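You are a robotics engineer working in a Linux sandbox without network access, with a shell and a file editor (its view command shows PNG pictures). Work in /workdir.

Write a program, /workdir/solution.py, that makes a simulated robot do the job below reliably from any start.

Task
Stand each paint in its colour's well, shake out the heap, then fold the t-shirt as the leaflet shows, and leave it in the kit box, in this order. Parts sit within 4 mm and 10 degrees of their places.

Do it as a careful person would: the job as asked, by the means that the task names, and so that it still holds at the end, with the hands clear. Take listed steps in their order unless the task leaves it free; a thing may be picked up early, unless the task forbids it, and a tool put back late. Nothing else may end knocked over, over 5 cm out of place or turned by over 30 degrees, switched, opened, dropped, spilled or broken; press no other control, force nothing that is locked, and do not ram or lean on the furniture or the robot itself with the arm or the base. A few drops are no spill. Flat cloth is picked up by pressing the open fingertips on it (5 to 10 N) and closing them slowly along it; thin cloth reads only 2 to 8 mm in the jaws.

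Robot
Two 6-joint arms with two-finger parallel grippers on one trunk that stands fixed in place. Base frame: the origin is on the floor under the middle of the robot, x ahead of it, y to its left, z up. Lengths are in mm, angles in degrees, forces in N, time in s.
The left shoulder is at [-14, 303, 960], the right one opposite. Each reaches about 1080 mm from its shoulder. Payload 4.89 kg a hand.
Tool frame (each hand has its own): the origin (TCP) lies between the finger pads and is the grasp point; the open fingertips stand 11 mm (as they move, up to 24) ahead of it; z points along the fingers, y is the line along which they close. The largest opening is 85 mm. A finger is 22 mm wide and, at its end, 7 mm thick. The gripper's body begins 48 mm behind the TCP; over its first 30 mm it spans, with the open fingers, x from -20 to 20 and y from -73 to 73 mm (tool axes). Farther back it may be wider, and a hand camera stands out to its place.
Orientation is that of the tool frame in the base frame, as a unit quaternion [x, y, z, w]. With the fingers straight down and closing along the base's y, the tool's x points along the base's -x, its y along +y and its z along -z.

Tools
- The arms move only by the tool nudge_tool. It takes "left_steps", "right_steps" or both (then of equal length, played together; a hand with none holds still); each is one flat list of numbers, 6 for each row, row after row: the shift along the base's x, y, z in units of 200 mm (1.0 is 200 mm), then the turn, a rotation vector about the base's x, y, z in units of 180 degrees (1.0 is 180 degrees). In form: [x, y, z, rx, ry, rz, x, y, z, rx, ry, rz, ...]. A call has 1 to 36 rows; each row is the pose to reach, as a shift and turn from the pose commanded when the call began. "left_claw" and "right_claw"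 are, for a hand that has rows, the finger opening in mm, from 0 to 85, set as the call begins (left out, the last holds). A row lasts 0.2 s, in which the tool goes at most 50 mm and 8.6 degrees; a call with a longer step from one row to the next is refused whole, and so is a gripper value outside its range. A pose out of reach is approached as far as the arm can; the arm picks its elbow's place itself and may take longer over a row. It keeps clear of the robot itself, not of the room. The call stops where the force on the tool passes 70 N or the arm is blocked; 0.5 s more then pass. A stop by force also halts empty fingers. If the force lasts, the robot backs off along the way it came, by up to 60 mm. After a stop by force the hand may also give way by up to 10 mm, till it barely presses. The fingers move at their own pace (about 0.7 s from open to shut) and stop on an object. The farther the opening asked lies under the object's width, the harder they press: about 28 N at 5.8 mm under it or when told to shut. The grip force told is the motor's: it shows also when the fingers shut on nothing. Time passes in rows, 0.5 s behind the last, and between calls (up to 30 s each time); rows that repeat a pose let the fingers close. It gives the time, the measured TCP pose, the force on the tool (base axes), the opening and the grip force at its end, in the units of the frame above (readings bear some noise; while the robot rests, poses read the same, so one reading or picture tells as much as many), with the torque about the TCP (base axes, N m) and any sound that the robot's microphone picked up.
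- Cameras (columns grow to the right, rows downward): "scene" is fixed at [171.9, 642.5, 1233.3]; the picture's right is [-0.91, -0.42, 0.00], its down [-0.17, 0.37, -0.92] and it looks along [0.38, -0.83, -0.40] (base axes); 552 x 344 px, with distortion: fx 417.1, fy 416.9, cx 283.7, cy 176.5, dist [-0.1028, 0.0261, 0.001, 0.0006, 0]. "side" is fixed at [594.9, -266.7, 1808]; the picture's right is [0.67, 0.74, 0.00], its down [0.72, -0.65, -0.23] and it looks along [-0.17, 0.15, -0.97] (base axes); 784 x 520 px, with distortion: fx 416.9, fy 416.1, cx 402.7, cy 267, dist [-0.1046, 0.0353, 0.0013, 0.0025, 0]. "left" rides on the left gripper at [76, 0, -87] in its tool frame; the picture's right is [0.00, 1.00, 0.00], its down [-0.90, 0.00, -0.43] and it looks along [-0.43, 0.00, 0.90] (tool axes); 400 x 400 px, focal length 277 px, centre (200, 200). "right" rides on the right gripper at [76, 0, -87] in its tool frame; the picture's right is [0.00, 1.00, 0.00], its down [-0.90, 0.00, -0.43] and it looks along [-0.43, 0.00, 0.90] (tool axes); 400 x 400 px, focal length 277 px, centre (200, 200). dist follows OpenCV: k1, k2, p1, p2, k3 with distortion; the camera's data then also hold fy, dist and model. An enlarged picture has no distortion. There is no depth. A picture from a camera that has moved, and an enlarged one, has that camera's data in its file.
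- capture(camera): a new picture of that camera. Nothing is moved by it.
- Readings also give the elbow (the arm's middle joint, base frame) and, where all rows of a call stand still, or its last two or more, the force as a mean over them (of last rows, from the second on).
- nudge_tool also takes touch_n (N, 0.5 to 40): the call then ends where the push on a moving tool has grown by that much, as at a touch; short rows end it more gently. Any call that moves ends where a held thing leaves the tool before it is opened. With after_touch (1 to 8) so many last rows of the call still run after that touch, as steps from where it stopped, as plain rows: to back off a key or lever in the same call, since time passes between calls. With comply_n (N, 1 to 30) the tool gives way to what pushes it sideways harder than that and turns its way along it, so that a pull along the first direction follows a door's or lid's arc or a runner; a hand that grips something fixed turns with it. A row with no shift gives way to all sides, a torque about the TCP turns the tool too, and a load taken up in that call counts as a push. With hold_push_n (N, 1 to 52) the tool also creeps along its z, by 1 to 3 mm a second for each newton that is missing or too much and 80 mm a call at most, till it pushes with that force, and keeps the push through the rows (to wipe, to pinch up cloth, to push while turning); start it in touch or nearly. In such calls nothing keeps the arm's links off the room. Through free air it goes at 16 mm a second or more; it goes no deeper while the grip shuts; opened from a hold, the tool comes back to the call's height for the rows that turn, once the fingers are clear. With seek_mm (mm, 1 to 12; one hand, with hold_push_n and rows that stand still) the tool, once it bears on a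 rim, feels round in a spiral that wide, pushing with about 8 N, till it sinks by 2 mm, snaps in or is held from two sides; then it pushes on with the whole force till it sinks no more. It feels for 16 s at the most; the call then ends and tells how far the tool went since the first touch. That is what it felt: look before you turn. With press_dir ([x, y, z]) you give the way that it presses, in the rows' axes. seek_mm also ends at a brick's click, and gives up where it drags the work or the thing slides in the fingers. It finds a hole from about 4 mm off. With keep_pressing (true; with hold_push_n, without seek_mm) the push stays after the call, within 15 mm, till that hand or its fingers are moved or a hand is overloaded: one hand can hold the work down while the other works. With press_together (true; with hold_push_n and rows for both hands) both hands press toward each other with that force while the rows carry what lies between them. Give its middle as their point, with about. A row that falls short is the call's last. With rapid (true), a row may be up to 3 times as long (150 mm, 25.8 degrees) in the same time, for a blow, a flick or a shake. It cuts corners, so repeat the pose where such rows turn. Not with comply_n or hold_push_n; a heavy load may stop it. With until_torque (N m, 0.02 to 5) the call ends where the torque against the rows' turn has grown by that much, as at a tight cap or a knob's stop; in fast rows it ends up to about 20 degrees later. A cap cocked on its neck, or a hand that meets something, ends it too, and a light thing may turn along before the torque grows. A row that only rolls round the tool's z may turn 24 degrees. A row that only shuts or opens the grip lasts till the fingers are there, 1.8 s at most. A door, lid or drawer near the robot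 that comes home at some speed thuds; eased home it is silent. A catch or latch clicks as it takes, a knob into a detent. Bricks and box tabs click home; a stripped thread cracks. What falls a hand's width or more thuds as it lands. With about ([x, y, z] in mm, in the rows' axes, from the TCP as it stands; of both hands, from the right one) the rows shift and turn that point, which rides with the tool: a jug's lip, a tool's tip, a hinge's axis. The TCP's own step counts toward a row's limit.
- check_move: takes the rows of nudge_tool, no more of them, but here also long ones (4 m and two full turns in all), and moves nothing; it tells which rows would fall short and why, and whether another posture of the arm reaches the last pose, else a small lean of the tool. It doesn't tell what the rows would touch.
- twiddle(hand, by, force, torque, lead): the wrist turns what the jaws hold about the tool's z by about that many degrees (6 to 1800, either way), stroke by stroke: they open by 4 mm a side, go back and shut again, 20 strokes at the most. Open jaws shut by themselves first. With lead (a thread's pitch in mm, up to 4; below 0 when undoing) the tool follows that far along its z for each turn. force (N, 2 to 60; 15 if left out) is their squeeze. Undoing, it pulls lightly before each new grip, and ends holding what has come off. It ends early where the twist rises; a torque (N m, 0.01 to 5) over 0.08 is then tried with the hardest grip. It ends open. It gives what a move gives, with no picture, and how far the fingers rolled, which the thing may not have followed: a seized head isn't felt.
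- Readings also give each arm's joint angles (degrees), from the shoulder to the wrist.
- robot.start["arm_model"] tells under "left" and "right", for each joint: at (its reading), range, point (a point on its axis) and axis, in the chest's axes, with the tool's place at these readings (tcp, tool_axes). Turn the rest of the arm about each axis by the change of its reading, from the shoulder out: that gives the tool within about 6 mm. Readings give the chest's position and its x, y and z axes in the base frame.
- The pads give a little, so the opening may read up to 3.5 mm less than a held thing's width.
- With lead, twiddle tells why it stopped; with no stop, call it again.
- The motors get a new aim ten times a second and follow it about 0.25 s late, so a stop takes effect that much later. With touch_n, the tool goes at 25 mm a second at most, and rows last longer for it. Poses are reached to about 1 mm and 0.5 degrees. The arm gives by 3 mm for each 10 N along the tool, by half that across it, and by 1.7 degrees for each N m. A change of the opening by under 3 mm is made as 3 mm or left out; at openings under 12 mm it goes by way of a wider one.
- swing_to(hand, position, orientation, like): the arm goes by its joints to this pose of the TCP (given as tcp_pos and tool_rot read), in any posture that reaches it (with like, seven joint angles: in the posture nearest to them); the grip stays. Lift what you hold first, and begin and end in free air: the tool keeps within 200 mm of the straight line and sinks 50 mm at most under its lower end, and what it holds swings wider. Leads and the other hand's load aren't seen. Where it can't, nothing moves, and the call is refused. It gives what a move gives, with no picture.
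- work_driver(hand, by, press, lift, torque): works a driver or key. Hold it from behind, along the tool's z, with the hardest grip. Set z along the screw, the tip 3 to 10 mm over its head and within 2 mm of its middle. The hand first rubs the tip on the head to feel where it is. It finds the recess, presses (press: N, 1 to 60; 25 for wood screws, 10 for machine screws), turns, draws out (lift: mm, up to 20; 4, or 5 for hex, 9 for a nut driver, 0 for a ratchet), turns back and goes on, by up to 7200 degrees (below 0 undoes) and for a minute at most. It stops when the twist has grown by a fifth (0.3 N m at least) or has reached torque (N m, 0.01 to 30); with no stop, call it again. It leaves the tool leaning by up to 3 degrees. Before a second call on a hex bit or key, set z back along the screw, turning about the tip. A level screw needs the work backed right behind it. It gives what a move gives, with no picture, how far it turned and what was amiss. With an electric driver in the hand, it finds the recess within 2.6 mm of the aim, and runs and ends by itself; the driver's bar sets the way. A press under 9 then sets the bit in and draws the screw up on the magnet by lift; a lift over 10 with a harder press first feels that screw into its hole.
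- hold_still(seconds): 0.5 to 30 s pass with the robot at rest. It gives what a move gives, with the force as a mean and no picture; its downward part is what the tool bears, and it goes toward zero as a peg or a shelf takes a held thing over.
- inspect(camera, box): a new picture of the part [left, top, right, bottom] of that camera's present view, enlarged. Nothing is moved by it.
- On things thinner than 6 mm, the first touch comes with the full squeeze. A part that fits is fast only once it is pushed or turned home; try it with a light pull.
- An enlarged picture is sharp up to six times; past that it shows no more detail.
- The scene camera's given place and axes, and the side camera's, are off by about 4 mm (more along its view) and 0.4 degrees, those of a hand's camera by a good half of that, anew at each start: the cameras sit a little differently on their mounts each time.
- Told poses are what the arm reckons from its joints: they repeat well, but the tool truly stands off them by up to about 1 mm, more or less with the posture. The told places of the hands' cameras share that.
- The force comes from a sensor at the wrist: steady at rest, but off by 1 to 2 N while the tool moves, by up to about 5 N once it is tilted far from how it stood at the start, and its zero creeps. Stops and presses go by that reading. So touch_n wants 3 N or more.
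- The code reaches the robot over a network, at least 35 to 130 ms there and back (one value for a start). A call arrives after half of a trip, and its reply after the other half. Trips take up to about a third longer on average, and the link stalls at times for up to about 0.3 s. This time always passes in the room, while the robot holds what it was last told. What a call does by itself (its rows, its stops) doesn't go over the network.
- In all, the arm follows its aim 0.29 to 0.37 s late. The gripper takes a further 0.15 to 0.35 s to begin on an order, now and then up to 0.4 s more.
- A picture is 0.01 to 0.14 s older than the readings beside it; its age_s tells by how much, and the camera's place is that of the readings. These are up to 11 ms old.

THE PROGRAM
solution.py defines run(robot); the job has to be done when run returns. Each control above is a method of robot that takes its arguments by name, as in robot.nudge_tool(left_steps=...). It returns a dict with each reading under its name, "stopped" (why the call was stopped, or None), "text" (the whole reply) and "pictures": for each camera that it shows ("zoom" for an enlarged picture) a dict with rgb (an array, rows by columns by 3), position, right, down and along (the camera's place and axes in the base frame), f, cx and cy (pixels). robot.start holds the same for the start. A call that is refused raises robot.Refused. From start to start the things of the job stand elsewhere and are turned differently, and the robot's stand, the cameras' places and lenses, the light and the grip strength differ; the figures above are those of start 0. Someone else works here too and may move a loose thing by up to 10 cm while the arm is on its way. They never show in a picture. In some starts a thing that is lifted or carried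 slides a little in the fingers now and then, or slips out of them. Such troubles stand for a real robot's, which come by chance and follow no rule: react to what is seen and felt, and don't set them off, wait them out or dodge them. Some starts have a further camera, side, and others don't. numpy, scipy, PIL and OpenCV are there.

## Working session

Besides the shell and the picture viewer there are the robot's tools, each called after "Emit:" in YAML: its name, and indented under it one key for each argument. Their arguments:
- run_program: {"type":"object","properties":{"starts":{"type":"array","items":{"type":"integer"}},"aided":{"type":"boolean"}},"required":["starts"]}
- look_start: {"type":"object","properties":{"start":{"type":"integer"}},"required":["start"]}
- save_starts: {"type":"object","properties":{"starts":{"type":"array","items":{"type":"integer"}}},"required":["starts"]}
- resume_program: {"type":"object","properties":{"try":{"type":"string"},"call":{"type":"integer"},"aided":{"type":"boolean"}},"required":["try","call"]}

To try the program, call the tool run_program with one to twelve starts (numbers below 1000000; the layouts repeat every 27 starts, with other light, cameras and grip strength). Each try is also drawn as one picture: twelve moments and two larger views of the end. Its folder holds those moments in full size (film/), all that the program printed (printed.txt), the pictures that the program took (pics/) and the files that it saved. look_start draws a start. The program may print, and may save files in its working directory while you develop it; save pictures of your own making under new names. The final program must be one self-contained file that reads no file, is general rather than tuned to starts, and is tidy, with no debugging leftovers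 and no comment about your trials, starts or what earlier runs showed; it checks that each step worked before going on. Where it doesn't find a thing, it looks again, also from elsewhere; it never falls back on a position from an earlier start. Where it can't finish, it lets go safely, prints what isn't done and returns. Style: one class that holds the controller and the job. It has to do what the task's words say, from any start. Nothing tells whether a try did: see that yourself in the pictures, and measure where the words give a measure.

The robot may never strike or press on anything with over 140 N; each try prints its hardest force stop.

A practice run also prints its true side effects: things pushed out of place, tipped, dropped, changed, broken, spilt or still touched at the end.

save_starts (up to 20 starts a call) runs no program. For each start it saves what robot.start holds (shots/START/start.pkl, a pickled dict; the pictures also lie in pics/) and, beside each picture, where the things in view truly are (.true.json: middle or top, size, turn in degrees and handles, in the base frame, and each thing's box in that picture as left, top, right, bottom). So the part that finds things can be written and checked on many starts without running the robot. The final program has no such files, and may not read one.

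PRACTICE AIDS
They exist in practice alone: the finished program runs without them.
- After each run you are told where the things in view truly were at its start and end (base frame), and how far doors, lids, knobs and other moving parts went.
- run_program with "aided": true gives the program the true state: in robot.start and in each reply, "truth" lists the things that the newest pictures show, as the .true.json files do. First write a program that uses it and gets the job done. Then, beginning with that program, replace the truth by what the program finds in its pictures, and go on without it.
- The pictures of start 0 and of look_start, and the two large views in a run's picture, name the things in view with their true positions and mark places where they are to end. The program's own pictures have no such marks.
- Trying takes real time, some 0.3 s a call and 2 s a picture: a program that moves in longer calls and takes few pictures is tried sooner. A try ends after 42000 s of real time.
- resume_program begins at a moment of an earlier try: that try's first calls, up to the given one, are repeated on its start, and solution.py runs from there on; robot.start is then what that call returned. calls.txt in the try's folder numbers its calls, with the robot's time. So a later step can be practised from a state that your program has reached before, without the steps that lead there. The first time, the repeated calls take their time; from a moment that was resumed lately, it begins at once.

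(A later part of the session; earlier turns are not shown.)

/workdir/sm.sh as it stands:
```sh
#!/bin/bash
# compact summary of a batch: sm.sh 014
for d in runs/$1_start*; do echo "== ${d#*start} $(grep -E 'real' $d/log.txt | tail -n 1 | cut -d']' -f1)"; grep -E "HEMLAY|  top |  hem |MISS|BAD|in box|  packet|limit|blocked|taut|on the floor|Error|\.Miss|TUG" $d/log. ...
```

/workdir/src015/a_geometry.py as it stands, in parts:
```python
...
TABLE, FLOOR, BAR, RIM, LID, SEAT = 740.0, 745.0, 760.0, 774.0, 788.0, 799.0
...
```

Emit:
run_program:
  starts: [163,164,166,168,169,170,173,174,175,178,179,180]
  aided: true

```text
start 163: the program ran to its end; ended at 441 s after 233 calls; force stops 0; side effects: none; picture: runs/016_start163/film.png
truly, at the start (base frame, mm): kit box middle [463.0, 46.0, 757.0], turned 165.0 degrees; red fabric paint middle [402.0, 75.0, 766.0], turned 165.0 degrees; orange fabric paint middle [549.0, 110.0, 766.0], turned 165.0 degrees; green fabric paint middle [466.0, 56.0, 766.0], turned 165.0 degrees; blue fabric paint middle [420.0, 149.0, 766.0], turned 165.0 degrees; purple fabric paint middle [526.0, 35.0, 766.0], turned 165.0 degrees; black fabric paint middle [485.0, 133.0, 766.0], turned 165.0 degrees; kit box inside top [470.0, 70.0, 745.0], turned 165.0 degrees; yellow t-shirt middle [858.0, -222.0, 772.0], its own corners (two of the hem, then the upper outer ends) [[781.0, -201.0, 741.0], [853.0, -217.0, 741.0], [873.0, -331.0, 741.0], [830.0, -132.0, 741.0]], the middle of its top edge [930.0, -270.0, 745.0], 21% lying open; stamping kit leaflet middle [816.0, 207.0, 873.0], turned -80.0 degrees
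truly, at the end (base frame, mm): kit box middle [466.0, 49.0, 757.0], turned 165.0 degrees; red fabric paint middle [529.0, -114.0, 766.0], turned 164.0 degrees; orange fabric paint middle [489.0, -104.0, 766.0], turned 163.0 degrees; green fabric paint middle [449.0, -92.0, 766.0], turned 168.0 degrees; blue fabric paint middle [409.0, -82.0, 766.0], turned 168.0 degrees; purple fabric paint middle [370.0, -72.0, 766.0], turned 168.0 degrees; black fabric paint middle [330.0, -61.0, 766.0], turned 165.0 degrees; kit box inside top [472.0, 73.0, 745.0], turned 165.0 degrees; yellow t-shirt middle [469.0, 81.0, 760.0], its own corners (two of the hem, then the upper outer ends) [[550.0, 2.0, 750.0], [402.0, 24.0, 747.0], [491.0, 44.0, 752.0], [476.0, 35.0, 752.0]], the middle of its top edge [433.0, -43.0, 747.0], 30% lying open

start 164: the program ran to its end; ended at 447 s after 222 calls; force stops 0; side effects: none; picture: runs/016_start164/film.png
truly, at the start (base frame, mm): kit box middle [521.0, 36.0, 757.0], turned 68.0 degrees; red fabric paint middle [556.0, 93.0, 766.0], turned 68.0 degrees; orange fabric paint middle [575.0, -56.0, 766.0], turned 68.0 degrees; green fabric paint middle [530.0, 32.0, 766.0], turned 68.0 degrees; blue fabric paint middle [628.0, 67.0, 766.0], turned 68.0 degrees; purple fabric paint middle [503.0, -26.0, 766.0], turned 68.0 degrees; black fabric paint middle [605.0, 5.0, 766.0], turned 68.0 degrees; kit box inside top [544.0, 27.0, 745.0], turned 68.0 degrees; yellow t-shirt middle [873.0, 46.0, 772.0], its own corners (two of the hem, then the upper outer ends) [[799.0, 18.0, 741.0], [866.0, 47.0, 741.0], [949.0, -34.0, 741.0], [798.0, 103.0, 741.0]], the middle of its top edge [960.0, 49.0, 745.0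], 20% lying open; stamping kit leaflet middle [855.0, 342.0, 873.0], turned -91.0 degrees
truly, at the end (base frame, mm): kit box middle [524.0, 33.0, 757.0], turned 68.0 degrees; red fabric paint middle [354.0, -8.0, 766.0], turned 69.0 degrees; orange fabric paint middle [369.0, 29.0, 766.0], turned 64.0 degrees; green fabric paint middle [385.0, 67.0, 766.0], turned 64.0 degrees; blue fabric paint middle [401.0, 105.0, 766.0], turned 67.0 degrees; purple fabric paint middle [416.0, 143.0, 766.0], turned 70.0 degrees; black fabric paint middle [431.0, 182.0, 766.0], turned 70.0 degrees; kit box inside top [547.0, 23.0, 745.0], turned 68.0 degrees; yellow t-shirt middle [572.0, 13.0, 761.0], its own corners (two of the hem, then the upper outer ends) [[492.0, -13.0, 747.0], [516.0, 69.0, 748.0], [549.0, -10.0, 756.0], [562.0, 13.0, 773.0]], the middle of its top edge [465.0, 88.0, 747.0], 27% lying open; stamping kit leaflet middle [855.0, 342.0, 873.0], turned -91.0 degrees

start 166: the program ran to its end; ended at 450 s after 237 calls; force stops 0; side effects: none; picture: runs/016_start166/film.png
truly, at the start (base frame, mm): kit box middle [452.0, 8.0, 757.0], turned -67.0 degrees; red fabric paint middle [466.0, -58.0, 766.0], turned -67.0 degrees; orange fabric paint middle [349.0, 36.0, 766.0], turned -67.0 degrees; green fabric paint middle [443.0, 4.0, 766.0], turned -67.0 degrees; blue fabric paint middle [397.0, -89.0, 766.0], turned -67.0 degrees; purple fabric paint middle [421.0, 64.0, 766.0], turned -67.0 degrees; black fabric paint middle [370.0, -29.0, 766.0], turned -67.0 degrees; kit box inside top [429.0, -2.0, 745.0], turned -67.0 degrees; yellow t-shirt middle [827.0, -31.0, 772.0], its own corners (two of the hem, then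 the upper outer ends) [[749.0, -47.0, 741.0], [819.0, -28.0, 741.0], [890.0, -121.0, 741.0], [761.0, 37.0, 741.0]], the middle of its top edge [913.0, -41.0, 745.0], 21% lying open; stamping kit leaflet middle [793.0, 372.0, 873.0], turned -90.0 degrees
truly, at the end (base frame, mm): kit box middle [448.0, 12.0, 757.0], turned -69.0 degrees; red fabric paint middle [543.0, 159.0, 766.0], turned -71.0 degrees; orange fabric paint middle [558.0, 120.0, 766.0], turned -74.0 degrees; green fabric paint middle [572.0, 82.0, 766.0], turned -71.0 degrees; blue fabric paint middle [587.0, 44.0, 766.0], turned -70.0 degrees; purple fabric paint middle [603.0, 6.0, 766.0], turned -68.0 degrees; black fabric paint middle [618.0, -32.0, 766.0], turned -69.0 degrees; kit box inside top [425.0, 3.0, 745.0], turned -69.0 degrees; yellow t-shirt middle [411.0, -4.0, 761.0], its own corners (two of the hem, then the upper outer ends) [[464.0, 48.0, 748.0], [474.0, -2.0, 749.0], [452.0, -7.0, 764.0], [430.0, 39.0, 757.0]], the middle of its top edge [521.0, 59.0, 747.0], 28% lying open; stamping kit leaflet middle [793.0, 372.0, 873.0], turned -90.0 degrees

start 168: the program ran to its end; ended at 251 s after 166 calls; force stops 0; side effects: none; picture: runs/016_start168/film.png
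truly, at the start (base frame, mm): kit box middle [454.0, -55.0, 757.0], turned -175.0 degrees; red fabric paint middle [387.0, -49.0, 766.0], turned -175.0 degrees; orange fabric paint middle [513.0, 34.0, 766.0], turned -175.0 degrees; green fabric paint middle [453.0, -45.0, 766.0], turned -175.0 degrees; blue fabric paint middle [379.0, 27.0, 766.0], turned -175.0 degrees; purple fabric paint middle [517.0, -44.0, 766.0], turned -175.0 degrees; black fabric paint middle [444.0, 35.0, 766.0], turned -175.0 degrees; kit box inside top [452.0, -30.0, 745.0], turned -175.0 degrees; yellow t-shirt middle [879.0, -109.0, 772.0], its own corners (two of the hem, then the upper outer ends) [[805.0, -137.0, 741.0], [871.0, -107.0, 741.0], [956.0, -188.0, 741.0], [803.0, -53.0, 741.0]], the middle of its top edge [966.0, -105.0, 745.0], 20% lying open; stamping kit leaflet middle [836.0, 192.0, 873.0], turned -104.0 degrees
truly, at the end (base frame, mm): kit box middle [456.0, -57.0, 757.0], turned -176.0 degrees; red fabric paint middle [568.0, -190.0, 766.0], turned -175.0 degrees; orange fabric paint middle [528.0, -192.0, 766.0], turned -176.0 degrees; green fabric paint middle [487.0, -195.0, 766.0], turned -175.0 degrees; blue fabric paint middle [408.0, -68.0, 760.0], turned -176.0 degrees; purple fabric paint middle [406.0, -202.0, 766.0], turned -175.0 degrees; black fabric paint middle [365.0, -204.0, 766.0], turned -175.0 degrees; kit box inside top [454.0, -32.0, 745.0], turned -176.0 degrees; yellow t-shirt middle [879.0, -109.0, 772.0], its own corners (two of the hem, then the upper outer ends) [[805.0, -137.0, 741.0], [871.0, -107.0, 741.0], [956.0, -188.0, 741.0], [803.0, -53.0, 741.0]], the middle of its top edge [966.0, -105.0, 745.0], 20% lying open
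Not done: standing the paints, and so the t-shirt too (not all paints stand in their wells).

start 169: the program ran to its end; ended at 468 s after 234 calls; force stops 0; side effects: none; picture: runs/016_start169/film.png
truly, at the start (base frame, mm): kit box middle [353.0, 42.0, 757.0], turned -13.0 degrees; red fabric paint middle [415.0, 15.0, 766.0], turned -13.0 degrees; orange fabric paint middle [270.0, -24.0, 766.0], turned -13.0 degrees; green fabric paint middle [351.0, 32.0, 766.0], turned -13.0 degrees; blue fabric paint middle [399.0, -59.0, 766.0], turned -13.0 degrees; purple fabric paint middle [290.0, 51.0, 766.0], turned -13.0 degrees; black fabric paint middle [334.0, -46.0, 766.0], turned -13.0 degrees; kit box inside top [347.0, 18.0, 745.0], turned -13.0 degrees; yellow t-shirt middle [855.0, -136.0, 772.0], its own corners (two of the hem, then the upper outer ends) [[777.0, -147.0, 741.0], [848.0, -133.0, 741.0], [912.0, -231.0, 741.0], [795.0, -64.0, 741.0]], the middle of its top edge [941.0, -153.0, 745.0], 21% lying open; stamping kit leaflet middle [754.0, 343.0, 873.0], turned -105.0 degrees
truly, at the end (base frame, mm): kit box middle [355.0, 37.0, 757.0], turned -13.0 degrees; red fabric paint middle [287.0, 199.0, 766.0], turned -15.0 degrees; orange fabric paint middle [327.0, 189.0, 766.0], turned -19.0 degrees; green fabric paint middle [367.0, 180.0, 766.0], turned -14.0 degrees; blue fabric paint middle [406.0, 170.0, 766.0], turned -12.0 degrees; purple fabric paint middle [447.0, 162.0, 766.0], turned -11.0 degrees; black fabric paint middle [487.0, 152.0, 766.0], turned -10.0 degrees; kit box inside top [349.0, 13.0, 745.0], turned -13.0 degrees; yellow t-shirt middle [349.0, -23.0, 762.0], its own corners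 (two of the hem, then the upper outer ends) [[342.0, 49.0, 749.0], [396.0, 50.0, 748.0], [337.0, 12.0, 758.0], [307.0, 28.0, 759.0]], the middle of its top edge [388.0, 94.0, 747.0], 24% lying open; stamping kit leaflet middle [754.0, 343.0, 873.0], turned -105.0 degrees

start 170: the program ran to its end; ended at 416 s after 223 calls; force stops 0; side effects: none; picture: runs/016_start170/film.png
truly, at the start (base frame, mm): kit box middle [429.0, 59.0, 757.0], turned -90.0 degrees; red fabric paint middle [418.0, -7.0, 766.0], turned -90.0 degrees; orange fabric paint middle [345.0, 124.0, 766.0], turned -90.0 degrees; green fabric paint middle [419.0, 59.0, 766.0], turned -90.0 degrees; blue fabric paint middle [342.0, -10.0, 766.0], turned -90.0 degrees; purple fabric paint middle [423.0, 123.0, 766.0], turned -90.0 degrees; black fabric paint middle [339.0, 56.0, 766.0], turned -90.0 degrees; kit box inside top [404.0, 59.0, 745.0], turned -90.0 degrees; yellow t-shirt middle [862.0, 17.0, 772.0], its own corners (two of the hem, then the upper outer ends) [[787.0, -9.0, 741.0], [855.0, 18.0, 741.0], [936.0, -65.0, 741.0], [789.0, 76.0, 741.0]], the middle of its top edge [949.0, 17.0, 745.0], 21% lying open; stamping kit leaflet middle [826.0, 462.0, 873.0], turned -94.0 degrees
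truly, at the end (base frame, mm): kit box middle [428.0, 65.0, 757.0], turned -91.0 degrees; red fabric paint middle [570.0, 164.0, 766.0], turned -92.0 degrees; orange fabric paint middle [570.0, 124.0, 766.0], turned -91.0 degrees; green fabric paint middle [569.0, 82.0, 766.0], turned -89.0 degrees; blue fabric paint middle [567.0, 42.0, 766.0], turned -93.0 degrees; purple fabric paint middle [568.0, 0.0, 766.0], turned -92.0 degrees; black fabric paint middle [567.0, -41.0, 766.0], turned -89.0 degrees; kit box inside top [403.0, 65.0, 745.0], turned -91.0 degrees; yellow t-shirt middle [395.0, 69.0, 760.0], its own corners (two of the hem, then the upper outer ends) [[455.0, 120.0, 750.0], [477.0, 13.0, 749.0], [412.0, 114.0, 754.0], [431.0, 117.0, 759.0]], the middle of its top edge [523.0, 48.0, 747.0], 29% lying open; stamping kit leaflet middle [826.0, 462.0, 873.0], turned -94.0 degrees

start 173: the program ran to its end; ended at 466 s after 235 calls; force stops 0; side effects: none; picture: runs/016_start173/film.png
truly, at the start (base frame, mm): kit box middle [414.0, 91.0, 757.0], turned 87.0 degrees; red fabric paint middle [430.0, 156.0, 766.0], turned 87.0 degrees; orange fabric paint middle [495.0, 20.0, 766.0], turned 87.0 degrees; green fabric paint middle [424.0, 90.0, 766.0], turned 87.0 degrees; blue fabric paint middle [506.0, 154.0, 766.0], turned 87.0 degrees; purple fabric paint middle [417.0, 26.0, 766.0], turned 87.0 degrees; black fabric paint middle [504.0, 88.0, 766.0], turned 87.0 degrees; kit box inside top [439.0, 89.0, 745.0], turned 87.0 degrees; yellow t-shirt middle [849.0, -15.0, 772.0], its own corners (two of the hem, then the upper outer ends) [[770.0, -18.0, 741.0], [842.0, -11.0, 741.0], [897.0, -114.0, 741.0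], [795.0, 63.0, 741.0]], the middle of its top edge [933.0, -39.0, 745.0], 20% lying open; stamping kit leaflet middle [784.0, 289.0, 873.0], turned -76.0 degrees
truly, at the end (base frame, mm): kit box middle [417.0, 100.0, 757.0], turned 86.0 degrees; red fabric paint middle [269.0, 7.0, 766.0], turned 85.0 degrees; orange fabric paint middle [271.0, 48.0, 766.0], turned 85.0 degrees; green fabric paint middle [274.0, 89.0, 766.0], turned 81.0 degrees; blue fabric paint middle [277.0, 129.0, 766.0], turned 86.0 degrees; purple fabric paint middle [279.0, 171.0, 766.0], turned 91.0 degrees; black fabric paint middle [282.0, 212.0, 766.0], turned 90.0 degrees; kit box inside top [442.0, 98.0, 745.0], turned 86.0 degrees; yellow t-shirt middle [453.0, 94.0, 759.0], its own corners (two of the hem, then the upper outer ends) [[381.0, 29.0, 749.0], [363.0, 143.0, 749.0], [416.0, 94.0, 756.0], [393.0, 94.0, 753.0]], the middle of its top edge [326.0, 114.0, 747.0], 28% lying open; stamping kit leaflet middle [784.0, 289.0, 873.0], turned -76.0 degrees

start 174: the program ran to its end; ended at 232 s after 167 calls; force stops 0; side effects: none; picture: runs/016_start174/film.png
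truly, at the start (base frame, mm): kit box middle [359.0, -24.0, 757.0], turned 90.0 degrees; red fabric paint middle [372.0, 42.0, 766.0], turned 90.0 degrees; orange fabric paint middle [443.0, -91.0, 766.0], turned 90.0 degrees; green fabric paint middle [369.0, -24.0, 766.0], turned 90.0 degrees; blue fabric paint middle [448.0, 43.0, 766.0], turned 90.0 degrees; purple fabric paint middle [365.0, -88.0, 766.0], turned 90.0 degrees; black fabric paint middle [449.0, -23.0, 766.0], turned 90.0 degrees; kit box inside top [384.0, -24.0, 745.0], turned 90.0 degrees; yellow t-shirt middle [821.0, -130.0, 772.0], its own corners (two of the hem, then the upper outer ends) [[742.0, -127.0, 741.0], [815.0, -125.0, 741.0], [861.0, -233.0, 741.0], [774.0, -48.0, 741.0]], the middle of its top edge [902.0, -160.0, 745.0], 20% lying open; stamping kit leaflet middle [786.0, 276.0, 873.0], turned -94.0 degrees
truly, at the end (base frame, mm): kit box middle [359.0, -24.0, 757.0], turned 90.0 degrees; red fabric paint middle [218.0, -126.0, 766.0], turned 89.0 degrees; orange fabric paint middle [219.0, -85.0, 766.0], turned 90.0 degrees; green fabric paint middle [218.0, -44.0, 766.0], turned 90.0 degrees; blue fabric paint middle [219.0, -2.0, 766.0], turned 89.0 degrees; purple fabric paint middle [301.0, 72.0, 760.0], turned -154.0 degrees; black fabric paint middle [220.0, 79.0, 766.0], turned 90.0 degrees; kit box inside top [384.0, -25.0, 745.0], turned 90.0 degrees; yellow t-shirt middle [821.0, -130.0, 772.0], its own corners (two of the hem, then the upper outer ends) [[742.0, -127.0, 741.0], [815.0, -125.0, 741.0], [861.0, -233.0, 741.0], [774.0, -48.0, 741.0]], the middle of its top edge [902.0, -160.0, 745.0], 20% lying open; stamping kit leaflet middle [786.0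, 276.0, 873.0], turned -94.0 degrees
Not done: standing the paints, and so the t-shirt too (not all paints stand in their wells).

start 175: the program ran to its end; ended at 433 s after 237 calls; force stops 0; side effects: none; picture: runs/016_start175/film.png
truly, at the start (base frame, mm): kit box middle [469.0, 41.0, 757.0], turned -84.0 degrees; red fabric paint middle [464.0, -26.0, 766.0], turned -84.0 degrees; orange fabric paint middle [379.0, 98.0, 766.0], turned -84.0 degrees; green fabric paint middle [459.0, 40.0, 766.0], turned -84.0 degrees; blue fabric paint middle [388.0, -36.0, 766.0], turned -84.0 degrees; purple fabric paint middle [457.0, 104.0, 766.0], turned -84.0 degrees; black fabric paint middle [380.0, 30.0, 766.0], turned -84.0 degrees; kit box inside top [444.0, 38.0, 745.0], turned -84.0 degrees; yellow t-shirt middle [832.0, -71.0, 772.0], its own corners (two of the hem, then the upper outer ends) [[753.0, -80.0, 741.0], [825.0, -68.0, 741.0], [886.0, -167.0, 741.0], [773.0, 3.0, 741.0]], the middle of its top edge [916.0, -90.0, 745.0], 21% lying open; stamping kit leaflet middle [806.0, 245.0, 873.0], turned -88.0 degrees
truly, at the end (base frame, mm): kit box middle [467.0, 43.0, 757.0], turned -85.0 degrees; red fabric paint middle [598.0, 157.0, 766.0], turned -86.0 degrees; orange fabric paint middle [602.0, 117.0, 766.0], turned -85.0 degrees; green fabric paint middle [606.0, 76.0, 766.0], turned -84.0 degrees; blue fabric paint middle [610.0, 34.0, 766.0], turned -85.0 degrees; purple fabric paint middle [614.0, -6.0, 766.0], turned -85.0 degrees; black fabric paint middle [618.0, -47.0, 766.0], turned -86.0 degrees; kit box inside top [443.0, 41.0, 745.0], turned -85.0 degrees; yellow t-shirt middle [436.0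, 38.0, 760.0], its own corners (two of the hem, then the upper outer ends) [[505.0, 111.0, 747.0], [512.0, -6.0, 748.0], [469.0, 37.0, 756.0], [496.0, 47.0, 747.0]], the middle of its top edge [567.0, 31.0, 747.0], 28% lying open; stamping kit leaflet middle [806.0, 245.0, 873.0], turned -88.0 degrees

start 178: the program ran to its end; ended at 505 s after 255 calls; force stops 0; side effects: none; picture: runs/016_start178/film.png
truly, at the start (base frame, mm): kit box middle [480.0, 78.0, 757.0], turned 67.0 degrees; red fabric paint middle [517.0, 134.0, 766.0], turned 67.0 degrees; orange fabric paint middle [531.0, -16.0, 766.0], turned 67.0 degrees; green fabric paint middle [489.0, 74.0, 766.0], turned 67.0 degrees; blue fabric paint middle [588.0, 106.0, 766.0], turned 67.0 degrees; purple fabric paint middle [460.0, 17.0, 766.0], turned 67.0 degrees; black fabric paint middle [564.0, 45.0, 766.0], turned 67.0 degrees; kit box inside top [503.0, 68.0, 745.0], turned 67.0 degrees; yellow t-shirt middle [856.0, -27.0, 772.0], its own corners (two of the hem, then the upper outer ends) [[777.0, -23.0, 741.0], [850.0, -23.0, 741.0], [894.0, -131.0, 741.0], [810.0, 55.0, 741.0]], the middle of its top edge [937.0, -59.0, 745.0], 21% lying open; stamping kit leaflet middle [808.0, 371.0, 873.0], turned -93.0 degrees
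truly, at the end (base frame, mm): kit box middle [482.0, 73.0, 757.0], turned 65.0 degrees; red fabric paint middle [311.0, 38.0, 766.0], turned 61.0 degrees; orange fabric paint middle [327.0, 75.0, 766.0], turned 64.0 degrees; green fabric paint middle [344.0, 113.0, 766.0], turned 59.0 degrees; blue fabric paint middle [361.0, 149.0, 766.0], turned 63.0 degrees; purple fabric paint middle [378.0, 188.0, 766.0], turned 70.0 degrees; black fabric paint middle [396.0, 225.0, 766.0], turned 67.0 degrees; kit box inside top [504.0, 62.0, 745.0], turned 65.0 degrees; yellow t-shirt middle [522.0, 59.0, 761.0], its own corners (two of the hem, then the upper outer ends) [[428.0, 20.0, 747.0], [468.0, 115.0, 749.0], [493.0, 60.0, 756.0], [468.0, 35.0, 768.0]], the middle of its top edge [427.0, 140.0, 747.0], 27% lying open; stamping kit leaflet middle [808.0, 371.0, 873.0], turned -93.0 degrees

start 179: the program ran to its end; ended at 596 s after 307 calls; force stops 1, the hardest at 76 N; side effects: none; picture: runs/016_start179/film.png
truly, at the start (base frame, mm): kit box middle [543.0, 24.0, 757.0], turned 147.0 degrees; red fabric paint middle [494.0, 70.0, 766.0], turned 147.0 degrees; orange fabric paint middle [644.0, 59.0, 766.0], turned 147.0 degrees; green fabric paint middle [548.0, 32.0, 766.0], turned 147.0 degrees; blue fabric paint middle [533.0, 135.0, 766.0], turned 147.0 degrees; purple fabric paint middle [600.0, -6.0, 766.0], turned 147.0 degrees; black fabric paint middle [590.0, 101.0, 766.0], turned 147.0 degrees; kit box inside top [557.0, 45.0, 745.0], turned 147.0 degrees; yellow t-shirt middle [917.0, -102.0, 772.0], its own corners (two of the hem, then the upper outer ends) [[839.0, -114.0, 741.0], [910.0, -99.0, 741.0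], [975.0, -196.0, 741.0], [856.0, -31.0, 741.0]], the middle of its top edge [1003.0, -118.0, 745.0], 21% lying open; stamping kit leaflet middle [855.0, 250.0, 873.0], turned -90.0 degrees
truly, at the end (base frame, mm): kit box middle [469.0, 413.0, 757.0], turned -90.0 degrees; red fabric paint middle [611.0, 517.0, 766.0], turned -91.0 degrees; orange fabric paint middle [611.0, 476.0, 766.0], turned -86.0 degrees; green fabric paint middle [610.0, 434.0, 766.0], turned -90.0 degrees; blue fabric paint middle [609.0, 393.0, 766.0], turned -87.0 degrees; purple fabric paint middle [609.0, 352.0, 766.0], turned -88.0 degrees; black fabric paint middle [610.0, 311.0, 766.0], turned -87.0 degrees; kit box inside top [444.0, 413.0, 745.0], turned -90.0 degrees; yellow t-shirt middle [436.0, 30.0, 755.0], its own corners (two of the hem, then the upper outer ends) [[366.0, -49.0, 742.0], [595.0, -73.0, 746.0], [495.0, -118.0, 741.0], [337.0, 200.0, 770.0]], the middle of its top edge [448.0, 51.0, 746.0], 40% lying open
Not done: folding the t-shirt into the box ().
Not done: putting the box back with its paints (the t-shirt may lie in its way).

start 180: the program ran to its end; ended at 439 s after 226 calls; force stops 0; side effects: none; picture: runs/016_start180/film.png
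truly, at the start (base frame, mm): kit box middle [461.0, 93.0, 757.0], turned 38.0 degrees; red fabric paint middle [521.0, 124.0, 766.0], turned 38.0 degrees; orange fabric paint middle [460.0, -14.0, 766.0], turned 38.0 degrees; green fabric paint middle [467.0, 85.0, 766.0], turned 38.0 degrees; blue fabric paint middle [569.0, 65.0, 766.0], turned 38.0 degrees; purple fabric paint middle [414.0, 49.0, 766.0], turned 38.0 degrees; black fabric paint middle [518.0, 23.0, 766.0], turned 38.0 degrees; kit box inside top [476.0, 73.0, 745.0], turned 38.0 degrees; yellow t-shirt middle [933.0, 34.0, 772.0], its own corners (two of the hem, then the upper outer ends) [[854.0, 31.0, 741.0], [926.0, 38.0, 741.0], [981.0, -65.0, 741.0], [879.0, 112.0, 741.0]], the middle of its top edge [1017.0, 11.0, 745.0], 21% lying open; stamping kit leaflet middle [803.0, 419.0, 873.0], turned -85.0 degrees
truly, at the end (base frame, mm): kit box middle [464.0, 93.0, 757.0], turned 38.0 degrees; red fabric paint middle [295.0, 142.0, 766.0], turned 33.0 degrees; orange fabric paint middle [328.0, 167.0, 766.0], turned 35.0 degrees; green fabric paint middle [360.0, 192.0, 766.0], turned 33.0 degrees; blue fabric paint middle [393.0, 217.0, 766.0], turned 36.0 degrees; purple fabric paint middle [425.0, 243.0, 766.0], turned 39.0 degrees; black fabric paint middle [458.0, 268.0, 766.0], turned 39.0 degrees; kit box inside top [479.0, 73.0, 745.0], turned 38.0 degrees; yellow t-shirt middle [485.0, 63.0, 760.0], its own corners (two of the hem, then the upper outer ends) [[420.0, 96.0, 749.0], [479.0, 156.0, 749.0], [484.0, 85.0, 760.0], [439.0, 66.0, 754.0]], the middle of its top edge [427.0, 151.0, 747.0], 27% lying open; stamping kit leaflet middle [803.0, 419.0, 873.0], turned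 -85.0 degrees
```

```bash
cd /workdir && ./sm.sh 016 | cut -c1-900; echo; for s in 168 174; do grep -n -B3 -A12 -m1 MISS runs/016_start$s/log.txt | cut -c1-210; echo; done
```

```text
== 163 [437.3s real 6215
@84 MISS the purple paint slipped out of the fingers|h(inf a30)|h(13.2 a56)|T 484|h(1.4 a103)| top 129 [242. 244.]| |h(0.8 a144)| top 3 [240. 208.]| packet [268. -28. 3.] 211 [222. 189.]| in box 202 226 fill 0.86 print 7216 [-100. -133.] [102. 93.] | in box 198 236 fill 0.86 print 6876 [-100. -131.] [ 98. 105.] | in box 198 242 fill 0.87 print 6708 [-100. -137.] [ 98. 105.] |
== 164 [443.3s real 6177
h(inf p64 a33)|h(inf a41)|T 475|h(1.8 a107)| top 114 [247. 242.]| |h(1.7 a147)| top -2 [206. 238.]| packet [281. 114. 1.] 215 [223. 167.]| in box 180 223 fill 0.85 print 6152 [ -88. -145.] [94. 79.] to| in box 179 232 fill 0.85 print 6320 [ -90. -143.] [92. 91.] to| in box 179 249 fill 0.83 print 6384 [ -90. -157.] [92. 91.] to|
== 166 [446.0s real 6580
h(inf a31)|h(inf a54)|T 515|h(13.6 p6864 a95)|T 499|h(1.0 a106)| top 114 [240. 250.]| |h(1.0 a144)| top 2 [202. 241.]| packet [241. 52. 2.] 212 [218. 186.]| in box 186 222 fill 0.86 print 7188 [-100. -135.] [86. 87.] to| in box 182 232 fill 0.87 print 7216 [ -98. -133.] [84. 99.] to| in box 182 244 fill 0.86 print 6972 [ -96. -145.] [86. 99.] to|
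== 168 [247.9s real 754
@305 MISS the blue paint slipped out of the fingers|@347 MISS the blue paint is not between the fingers|@528 MISS the blue paint or its well is not where it was|@545 MISS the blue paint or its well is not where it was|@564 MISS the blue paint or its well is not where it was|@581 MISS the blue paint or its well is not where it was|@598 MISS the blue paint or its well is not where it was|@613 MISS the blue paint or its well is not where it was|@635 MISS the blue paint or its well is not where it was|@654 MISS the blue paint or its well is not where it was|@674 MISS the blue paint or its well is not where it was|@696 MISS the blue paint or its well is not where it was|@716 MISS the blue paint or its well is not where it was|@732 MISS the blue paint or its well is not where it was|@754 MISS the blue paint or its well is not where it was|<run_path>.Miss: not all paints stand in their wells|
== 169 [464.5s real 6731
h(inf a31)|h(inf p1328 a42)|T 491|h(13.5 p7516 a101)|T 486|h(1.5 a107)| top 111 [237. 258.]| |h(1.4 a143)| top -2 [196. 227.]| packet [252. 28. -18.] 209 [180. 219.]| in box 177 210 fill 0.90 print 6404 [ -86. -143.] [94. 69.] to| in box 176 211 fill 0.90 print 6428 [ -86. -143.] [92. 69.] to| in box 172 224 fill 0.90 print 6816 [ -80. -153.] [92. 71.] to|
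== 170 [412.2s real 6083
h(inf p20 a34)|h(inf a45)|T 461|h(2.0 a107)| top 114 [244. 248.]| |h(1.6 a146)| top 1 [192. 248.]| packet [320. 147. -19.] 215 [177. 222.]| in box 184 230 fill 0.90 print 6920 [ -98. -133.] [86. 97.] to| in box 180 236 fill 0.92 print 6936 [ -96. -133.] [ 84. 103.] | in box 180 246 fill 0.90 print 6708 [ -96. -143.] [ 84. 103.] |
== 173 [462.5s real 6690
h(inf a32)|h(inf p324 a47)|T 511|h(13.9 p6604 a98)|T 495|h(1.5 a104)| top 119 [239. 236.]| |h(1.5 a137)| top 1 [188. 182.]| packet [226. 71. 1.] 209 [178. 216.]| in box 193 215 fill 0.87 print 7100 [-100. -135.] [92. 81.] to| in box 190 226 fill 0.88 print 6988 [-100. -133.] [90. 93.] to| in box 191 239 fill 0.86 print 6920 [-100. -145.] [90. 97.] to|
== 174 [229.4s real 690
@85 MISS the purple paint slipped out of the fingers|@108 MISS the purple paint or its well is not where it was|@179 MISS the purple paint or its well is not where it was|@195 MISS the purple paint or its well is not where it was|@288 MISS the purple paint or its well is not where it was|@308 MISS the purple paint or its well is not where it was|@399 MISS the purple paint or its well is not where it was|@419 MISS the purple paint or its well is not where it was|@502 MISS the purple paint or its well is not where it was|@520 MISS the purple paint or its well is not where it was|@608 MISS the purple paint or its well is not where it was|@626 MISS the purple paint or its well is not where it was|@646 MISS the purple paint or its well is not where it was|@667 MISS the purple paint or its well is not where it was|@690 MISS the purple paint or its well is not where it was|<run_path>.Miss: not 
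== 175 [429.3s real 6442
h(inf a31)|h(11.5 a56)|T 515|h(13.9 p7228 a96)|T 491|h(1.5 a102)| top 126 [238. 254.]| |h(2.5 a138)| top 7 [201. 191.]| packet [252. 28. -5.] 213 [181. 225.]| in box 185 227 fill 0.90 print 7872 [ -90. -137.] [94. 93.] to| in box 182 235 fill 0.91 print 7660 [ -88. -131.] [ 94. 105.] | in box 181 242 fill 0.91 print 7640 [ -88. -139.] [ 92. 105.] |
== 178 [501.9s real 6973
@369 MISS the black paint slipped out of the fingers|h(inf a32)|h(inf a54)|T 505|h(12.9 p7772 a80)|T 479|h(2.8 a93)| top 134 [230. 250.]| |h(2.0 a137)| top 16 [194. 238.]| packet [256. 90. 1.] 202 [168. 210.]| in box 180 216 fill 0.63 print 0 [ -82. -137.] [104. 81.] top| in box 179 223 fill 0.85 print 8520 [ -82. -137.] [104. 87.] | in box 176 235 fill 0.84 print 8296 [ -82. -145.] [104. 91.] |
== 179 [593.8s real 8906
h(inf a35)|h(inf a42)|T 484|h(1.5 a107)| top 114 [251. 245.]| |h(1.5 a147)| top 4 [243. 235.]| packet [284. -40. 3.] 214 [218. 185.]| in box 180 210 fill 0.88 print 5848 [ -94. -165.] [86. 45.] to| in box 176 229 fill 0.90 print 6660 [ -94. -165.] [84. 65.] to| 5 (left hand): limit at 76 N (the readings are from after th|@5827 MISS an arm did not get where it was sent|h(inf p532 a33)|h(12.4 a47)|T 459|h(12.4 a82)|T 492|h(2.8 a105)| top 120 [252. 234.]| |h(2.0 p7392 a145)| top 2 [251. 200.]| if time.time() - self.t0 > 8500: raise TimeoutError|TimeoutError|<run_path>.Miss: the t-shirt may lie in its way|
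== 180 [435.9s real 6436
h(inf a32)|h(inf a49)|T 469|h(1.5 a99)| top 134 [248. 243.]| |h(2.1 a143)| top 0 [219. 239.]| packet [267. 109. -3.] 210 [190. 220.]| in box 174 212 fill 0.92 print 7272 [ -90. -135.] [84. 77.] to| in box 174 222 fill 0.91 print 6884 [ -88. -133.] [86. 89.] to| in box 174 232 fill 0.91 print 6732 [ -88. -143.] [86. 89.] to|

16-[96.9s real 270] box [ 451.3  -57.3 -175.5] loose {'blue': [64.0, -87.0], 'black': [-1.0, -89.0]} L[505, -28, 1049, 4, -12, -1] o85.2 F[-0.2, -0.2, -0.3] R[250, -860, 1120, -67, 0, 0] o85.2 F[0.3, 0.2, 0.3]
17-[106.5s real 297] gripped blue [378.9  26.7] [379.0, 27.0, 767.0] L[379, 27, 799, 4, 0, 0] o30.0 F[-0.3, 0.3, 0.0] R[250, -860, 1120, -67, 0, 0] o85.2 F[0.3, 0.4, 0.6]
18-  stopped: stopped in row 7 (left hand): the held thing left the tool; the commanded pose is now the measured one
19:[108.5s real 305] MISS the blue paint slipped out of the fingers L[416, -81, 825, 4, 0, 0] o23.7 F[0.0, 0.7, 0.0] R[250, -860, 1120, -67, 0, 0] o85.2 F[0.0, 0.3, 0.3]
20-[112.3s real 318] box [ 451.5  -57.3 -175.5] loose {'blue': [50.0, 6.0], 'black': [-0.0, -91.0]} L[505, -27, 1049, 4, -12, -1] o85.2 F[-0.6, 0.4, -0.2] R[250, -860, 1120, -67, 0, 0] o85.2 F[0.2, 0.0, 0.5]
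21-[122.3s real 347] gripped blue [405.3 -63.5] [405.0, -60.0, 769.0] L[407, -64, 804, 4, 0, 0] o26.7 F[0.2, -1.0, 9.4] R[250, -860, 1120, -67, 0, 0] o85.2 F[-0.2, 0.1, 0.4]
22-[122.3s real 347] MISS the blue paint is not between the fingers L[407, -64, 804, 4, 0, 0] o26.7 F[0.2, -1.0, 9.4] R[250, -860, 1120, -67, 0, 0] o85.2 F[-0.2, 0.1, 0.4]
23-[127.1s real 363] box [ 451.4  -57.5 -175.5] loose {'blue': [47.0, 19.0], 'black': [0.0, -91.0]} L[506, -28, 1049, 4, -12, -1] o84.9 F[0.0, 0.1, -0.3] R[250, -860, 1120, -67, 0, 0] o85.2 F[-0.1, 0.3, 0.5]
24-[137.3s real 393] gripped black [444.6  34.2] [445.0, 34.0, 767.0] L[444, 34, 800, 4, 0, 0] o30.0 F[-0.6, -0.5, 0.3] R[250, -860, 1120, -67, 0, 0] o85.2 F[0.3, 0.2, 0.6]
25-  stopped: stopped in row 1 (left hand): the force on the tool changed by as much as was asked; the commanded pose now li
26-[143.7s real 415] down [ 364.4 -204.3  813.5    4.5   -0.     0.1] L[364, -204, 814, 4, 0, 0] o30.0 F[-0.3, -0.1, -0.4] R[250, -860, 1120, -67, 0, 0] o85.2 F[-0.4, 0.3, 0.4]
27-[161.9s real 501] SEEK [ 364.7 -204.   799.2    4.5    0.    -0.2] t: 161.9
28-left_tcp_pos: [364.7, -204.0, 799.2]
29-left_tool_rot: [-0.039, 0.999, -0.002, 0.0]
30-left_force: [-2.4, -2.1, 8.2]
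31-left_mean force: [-0.85, 0.27, 6.23]

4-[17.7s real 50] bias [-2.59 -2.35] L[310, -144, 891, -134, 0, 0] o44.5 F[0.2, 0.3, -0.3] R[250, -860, 1120, -67, 0, 0] o85.2 F[-0.1, 0.5, -0.1]
5-[27.4s real 76] gripped purple [365.  -88.7] [365.0, -88.0, 767.0] L[365, -88, 799, -90, 0, 0] o30.0 F[-0.5, 0.0, 0.3] R[250, -860, 1120, -67, 0, 0] o85.2 F[-0.3, 0.0, 0.2]
6-  stopped: stopped in row 12 (left hand): the held thing left the tool; the commanded pose is now the measured one
7:[30.4s real 85] MISS the purple paint slipped out of the fingers L[229, 38, 851, -90, 0, 0] o24.0 F[0.2, 0.4, -0.2] R[250, -860, 1120, -67, 0, 0] o85.2 F[-0.1, -0.1, 0.1]
8-[34.8s real 97] box [356.4 -23.   89.8] loose {'red': [63.0, -14.0], 'orange': [-70.0, -86.0], 'green': [-2.0, -11.0], 'blue': [64.0, -88.0], 'purple': [106.0, 60.0], 'black': [-0.0, -92.0]} L[381, -79, 1049,
9-[39.1s real 108] MISS the purple paint or its well is not where it was L[297, 7, 891, -90, 0, 0] o43.5 F[-0.2, 0.4, -1.0] R[250, -860, 1120, -67, 0, 0] o85.2 F[0.6, 0.3, 0.0]
10-[41.1s real 114] box [353.5 -20.8  89.8] loose {'red': [61.0, -17.0], 'orange': [-72.0, -89.0], 'green': [-4.0, -14.0], 'blue': [62.0, -91.0], 'purple': [103.0, 58.0], 'black': [-3.0, -95.0]} L[380, -79, 104
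11-[51.8s real 140] gripped green [369.6 -24.7] [370.0, -24.0, 767.0] L[370, -25, 799, -91, 0, 0] o30.0 F[-0.3, -0.7, 0.1] R[250, -860, 1120, -67, 0, 0] o85.2 F[0.1, 0.6, 0.1]
12-  stopped: stopped in row 1 (left hand): the force on the tool changed by as much as was asked; the commanded pose now li
13-[57.6s real 156] down [217.8 -44.7 799.6 -90.2   0.2   0.1] L[218, -45, 800, -90, 0, 0] o30.0 F[-0.2, 0.0, 0.0] R[250, -860, 1120, -67, 0, 0] o85.2 F[0.2, 0.2, 0.3]
14-[62.0s real 168] box [353.1 -22.5  90.2] loose {'red': [62.0, -17.0], 'orange': [-71.0, -89.0], 'blue': [63.0, -92.0], 'purple': [106.0, 57.0], 'black': [-2.0, -95.0]} L[379, -77, 1049, -90, 0, 12] o85.2 F[-
15-[66.4s real 179] MISS the purple paint or its well is not where it was L[296, 7, 891, -90, 0, 0] o44.5 F[-0.7, 0.3, -0.5] R[250, -860, 1120, -67, 0, 0] o85.2 F[0.6, 0.5, 0.2]
16-[68.4s real 184] box [356.8 -22.6  89.7] loose {'red': [63.0, -14.0], 'orange': [-69.0, -87.0], 'blue': [64.0, -88.0], 'purple': [106.0, 60.0], 'black': [-1.0, -92.0]} L[378, -78, 1049, -90, 0, 12] o84.8 F[-
17-[72.8s real 195] MISS the purple paint or its well is not where it was L[297, 8, 891, -90, 0, 0] o44.8 F[-0.4, 0.1, -0.2] R[250, -860, 1120, -67, 0, 0] o85.2 F[0.3, 0.0, -0.2]
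18-[74.8s real 203] box [356.8 -22.9  89.7] loose {'red': [63.0, -14.0], 'orange': [-70.0, -86.0], 'blue': [64.0, -88.0], 'purple': [106.0, 61.0], 'black': [-1.0, -92.0]} L[381, -79, 1049, -90, 0, 12] o84.8 F[-
19-[85.7s real 234] gripped red [372.3  41.1] [373.0, 42.0, 767.0] L[372, 41, 798, -90, 0, 0] o30.0 F[-0.5, 0.2, 0.2] R[250, -860, 1120, -67, 0, 0] o85.2 F[-0.1, 0.3, 0.0]
```

```bash
cd /workdir && ls runs/016_start168/pics | sed -n '18,40p' | tr '\n' ' '; echo; ls runs/016_start174/pics | head -24 | tr '\n' ' '; echo; grep -E "in box|down L|stroked|stretched" runs/016_start1{63,64,66,69,70,73,75,78,79,80}/log.txt | sed -e 's/runs.016_start//' -e 's/.log.txt//' -e 's/\[[0-9.]*s real [0-9]*\]//' -e 's/[LR]\[[^]]*\] o[0-9.]* //g' | cut -c1-110
```

```text
012_left.png 015_left.json 015_left.png 017_left.json 017_left.png 029_left.json 029_left.png 031_left.json 031_left.png 033_left.json 033_left.png 045_left.json 045_left.png 047_left.json 047_left.png 049_left.json 049_left.png 061_left.json 061_left.png 063_left.json 063_left.png 065_left.json 065_left.png 
000_left.json 000_left.png 000_right.json 000_right.png 000_scene.json 000_scene.png 000_side.json 000_side.png 002_right.json 002_right.png 003_left.json 003_left.png 007_left.json 007_left.png 010_left.json 010_left.png 012_left.json 012_left.png 015_left.json 015_left.png 017_left.json 017_left.png 026_left.json 026_left.png 
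163:  in box 202 226 fill 0.86 print 7216 [-100. -133.] [102.  93.] top 792.0
163: down F[-0.2, 0.7, 3.4] F[0.0, 0.4, -0.1]
163: stroked 12 F[-1.2, -0.3, 2.2] F[-0.2, 0.4, 0.0]
163:  in box 198 236 fill 0.86 print 6876 [-100. -131.] [ 98. 105.] top 788.0
163: down F[0.7, 0.5, 9.0] F[-0.9, 0.3, 0.0]
163: stretched F[4.6, -1.4, 14.4] F[-1.2, 0.2, -0.8]
163:  in box 198 242 fill 0.87 print 6708 [-100. -137.] [ 98. 105.] top 786.0
164:  in box 180 223 fill 0.85 print 6152 [ -88. -145.] [94. 79.] top 794.0
164: down F[-0.8, -0.6, 1.8] F[0.2, 0.2, -0.1]
164: stroked 12 F[-1.0, -0.4, 2.3] F[0.4, 0.3, -0.1]
164:  in box 179 232 fill 0.85 print 6320 [ -90. -143.] [92. 91.] top 794.0
164: down F[-3.0, -1.2, 18.3] F[-0.2, 0.1, 3.0]
164: stretched F[7.8, -0.9, 24.1] F[-1.6, -0.6, 2.8]
164:  in box 179 249 fill 0.83 print 6384 [ -90. -157.] [92. 91.] top 793.0
166:  in box 186 222 fill 0.86 print 7188 [-100. -135.] [86. 87.] top 792.0
166: down F[-0.4, 0.5, 2.2] F[0.2, -0.3, -0.6]
166: stroked 12 F[-1.4, 0.0, 1.4] F[-0.1, -0.6, -0.9]
166:  in box 182 232 fill 0.87 print 7216 [ -98. -133.] [84. 99.] top 793.0
166: down F[-2.8, 0.7, 14.7] F[-0.5, -1.4, 1.6]
166: stretched F[6.0, 2.9, 23.7] F[-1.5, -1.3, 2.1]
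166:  in box 182 244 fill 0.86 print 6972 [ -96. -145.] [86. 99.] top 790.0
169:  in box 177 210 fill 0.90 print 6404 [ -86. -143.] [94. 69.] top 804.0
169: down F[0.2, 0.1, 0.2] F[-0.8, 0.7, -0.2]
169: stroked 19 F[0.2, 0.6, -0.6] F[-0.9, 0.6, -0.2]
169:  in box 176 211 fill 0.90 print 6428 [ -86. -143.] [92. 69.] top 804.0
169: down F[2.6, 1.5, 7.5] F[-1.5, -0.8, 3.2]
169: stretched F[7.3, 1.6, 8.1] F[-2.6, 0.1, 2.9]
169:  in box 172 224 fill 0.90 print 6816 [ -80. -153.] [92. 71.] top 803.0
170:  in box 184 230 fill 0.90 print 6920 [ -98. -133.] [86. 97.] top 793.0
170: down F[0.2, 0.0, 0.1] F[0.3, 0.4, 0.4]
170: stroked 12 F[-1.3, -0.2, -0.7] F[0.2, 0.5, 0.3]
170:  in box 180 236 fill 0.92 print 6936 [ -96. -133.] [ 84. 103.] top 790.0
170: down F[-0.6, 0.8, 13.1] F[0.2, 0.3, 1.9]
170: stretched F[4.9, 1.8, 17.9] F[-1.4, -0.6, 2.1]
170:  in box 180 246 fill 0.90 print 6708 [ -96. -143.] [ 84. 103.] top 789.0
173:  in box 193 215 fill 0.87 print 7100 [-100. -135.] [92. 81.] top 797.0
173: down F[-0.6, 0.5, 6.2] F[0.2, 0.3, 0.7]
173: stroked 14 F[-3.4, 0.3, 5.8] F[0.0, 0.3, 0.8]
173:  in box 190 226 fill 0.88 print 6988 [-100. -133.] [90. 93.] top 790.0
173: down F[-1.4, 0.6, 4.1] F[-1.0, 0.1, 8.4]
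173: stretched F[-3.2, 1.3, 4.4] F[5.1, -1.0, 14.0]
173:  in box 191 239 fill 0.86 print 6920 [-100. -145.] [90. 97.] top 791.0
175:  in box 185 227 fill 0.90 print 7872 [ -90. -137.] [94. 93.] top 787.0
175: down F[0.3, 0.5, 2.9] F[0.0, 0.0, 0.5]
175: stroked 12 F[-1.4, -0.3, 2.2] F[-0.2, 0.0, 0.7]
175:  in box 182 235 fill 0.91 print 7660 [ -88. -131.] [ 94. 105.] top 786.0
175: down F[0.4, 0.1, 0.5] F[-0.6, -0.9, 8.9]
175: stretched F[-0.3, -0.2, 0.1] F[4.4, -1.8, 13.0]
175:  in box 181 242 fill 0.91 print 7640 [ -88. -139.] [ 92. 105.] top 786.0
178:  in box 180 216 fill 0.63 print 0 [ -82. -137.] [104.  81.] top 796.0
178: down F[-0.4, -0.8, 0.4] F[0.5, 0.3, -0.6]
178: stroked 12 F[-0.8, -0.7, -0.4] F[0.5, 0.5, -0.6]
178:  in box 179 223 fill 0.85 print 8520 [ -82. -137.] [104.  87.] top 793.0
178: down F[-0.7, -1.2, 10.3] F[0.1, 1.0, 2.1]
178: stretched F[5.4, -2.7, 13.8] F[-1.5, 1.4, 2.2]
178:  in box 176 235 fill 0.84 print 8296 [ -82. -145.] [104.  91.] top 788.0
179:  in box 180 210 fill 0.88 print 5848 [ -94. -165.] [86. 45.] top 800.0
179: down F[-0.2, 0.1, 2.4] F[-0.4, -0.6, 0.9]
179: stroked 19 F[-0.9, 0.1, 0.8] F[-0.2, -0.5, 1.2]
179:  in box 176 229 fill 0.90 print 6660 [ -94. -165.] [84. 65.] top 798.0
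180:  in box 174 212 fill 0.92 print 7272 [ -90. -135.] [84. 77.] top 793.0
180: down F[0.2, 0.0, 0.7] F[0.3, 0.4, 0.2]
180: stroked 17 F[-0.5, -0.7, 0.0] F[0.2, 0.3, 0.0]
180:  in box 174 222 fill 0.91 print 6884 [ -88. -133.] [86. 89.] top 793.0
180: down F[-1.5, -1.9, 14.8] F[-0.7, 0.4, 3.0]
180: stretched F[7.4, -2.1, 18.0] F[-3.4, 0.0, 5.6]
180:  in box 174 232 fill 0.91 print 6732 [ -88. -143.] [86. 89.] top 790.0
```

```bash
cd /workdir
python - <<'EOF'
from PIL import Image
import glob, numpy as np
a=sorted(glob.glob('/workdir/runs/016_start168/pics/*_left.png')); b=sorted(glob.glob('/workdir/runs/016_start174/pics/*_left.png'))
print([p[-12:-9] for p in a]); print([p[-12:-9] for p in b])
EOF
grep -n "nudge\|capture" runs/016_start168/calls.txt | sed -n '74,112p' | cut -c1-70 | awk '{printf "%s | ", $0} END {print ""}' | cut -c1-2500
```

```text
['000', '003', '007', '010', '012', '015', '017', '029', '031', '033', '045', '047', '049', '061', '063', '065', '077', '079', '081', '090', '092', '095', '102', '104', '106', '119', '121', '124', '126', '128', '130', '132', '135', '137', '139', '141', '143', '155', '157', '159', '161', '163', '166', '168', '170', '172', '174', '176', '179', '190', '192', '194']
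['000', '003', '007', '010', '012', '015', '017', '026', '029', '031', '033', '036', '038', '050', '052', '054', '057', '059', '061', '064', '066', '068', '080', '082', '085', '087', '089', '092', '094', '096', '099', '110', '112', '114', '116', '119', '121', '123', '125', '128', '138', '141', '143', '145', '147', '149', '152', '154', '156', '167', '169', '171', '173', '175', '177', '180', '182', '184', '186', '188', '191']
74:74 115.1 s nudge_tool | 75:75 115.2 s capture | 76:76 116.6 s nudge_tool | 77:77 116.7 s capture | 78:78 118.8 s nudge_tool | 79:79 120.3 s nudge_tool | 80:80 122.3 s nudge_tool | 81:81 125.3 s nudge_tool | 82:82 127.1 s nudge_tool | 83:83 127.2 s capture | 84:84 129.8 s nudge_tool | 85:85 129.8 s capture | 86:86 131.8 s nudge_tool | 87:87 131.8 s capture | 88:88 133.9 s nudge_tool | 89:89 135.5 s nudge_tool | 90:90 137.3 s nudge_tool | 91:91 141.0 s nudge_tool | 92:92 142.4 s nudge_tool | 93:93 143.7 s nudge_tool | 94:94 161.9 s nudge_tool | 95:95 164.6 s nudge_tool | 96:96 166.4 s nudge_tool | 97:97 166.5 s capture | 98:98 169.2 s nudge_tool | 99:99 169.2 s capture | 100:100 170.8 s nudge_tool | 101:101 170.9 s capture | 102:102 172.9 s nudge_tool | 103:103 173.0 s capture | 104:104 175.6 s nudge_tool | 105:105 175.7 s capture | 106:106 177.1 s nudge_tool | 107:107 177.1 s capture | 108:108 179.2 s nudge_tool | 109:109 179.2 s capture | 110:110 181.9 s nudge_tool | 111:111 182.0 s capture | 112:112 183.6 s nudge_tool | 
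```

```bash
cd /workdir && python - <<'EOF'
from PIL import Image
import numpy as np
r=[]
for s,ks in ((168,('090','092','095','102')),(174,('029','031','186','188'))):
    r.append(np.hstack([np.array(Image.open(f'runs/016_start{s}/pics/{k}_left.png').convert('RGB')) for k in ks]))
Image.fromarray(np.vstack(r)).save('view/m.png')
EOF
```

```text
(no output)
```

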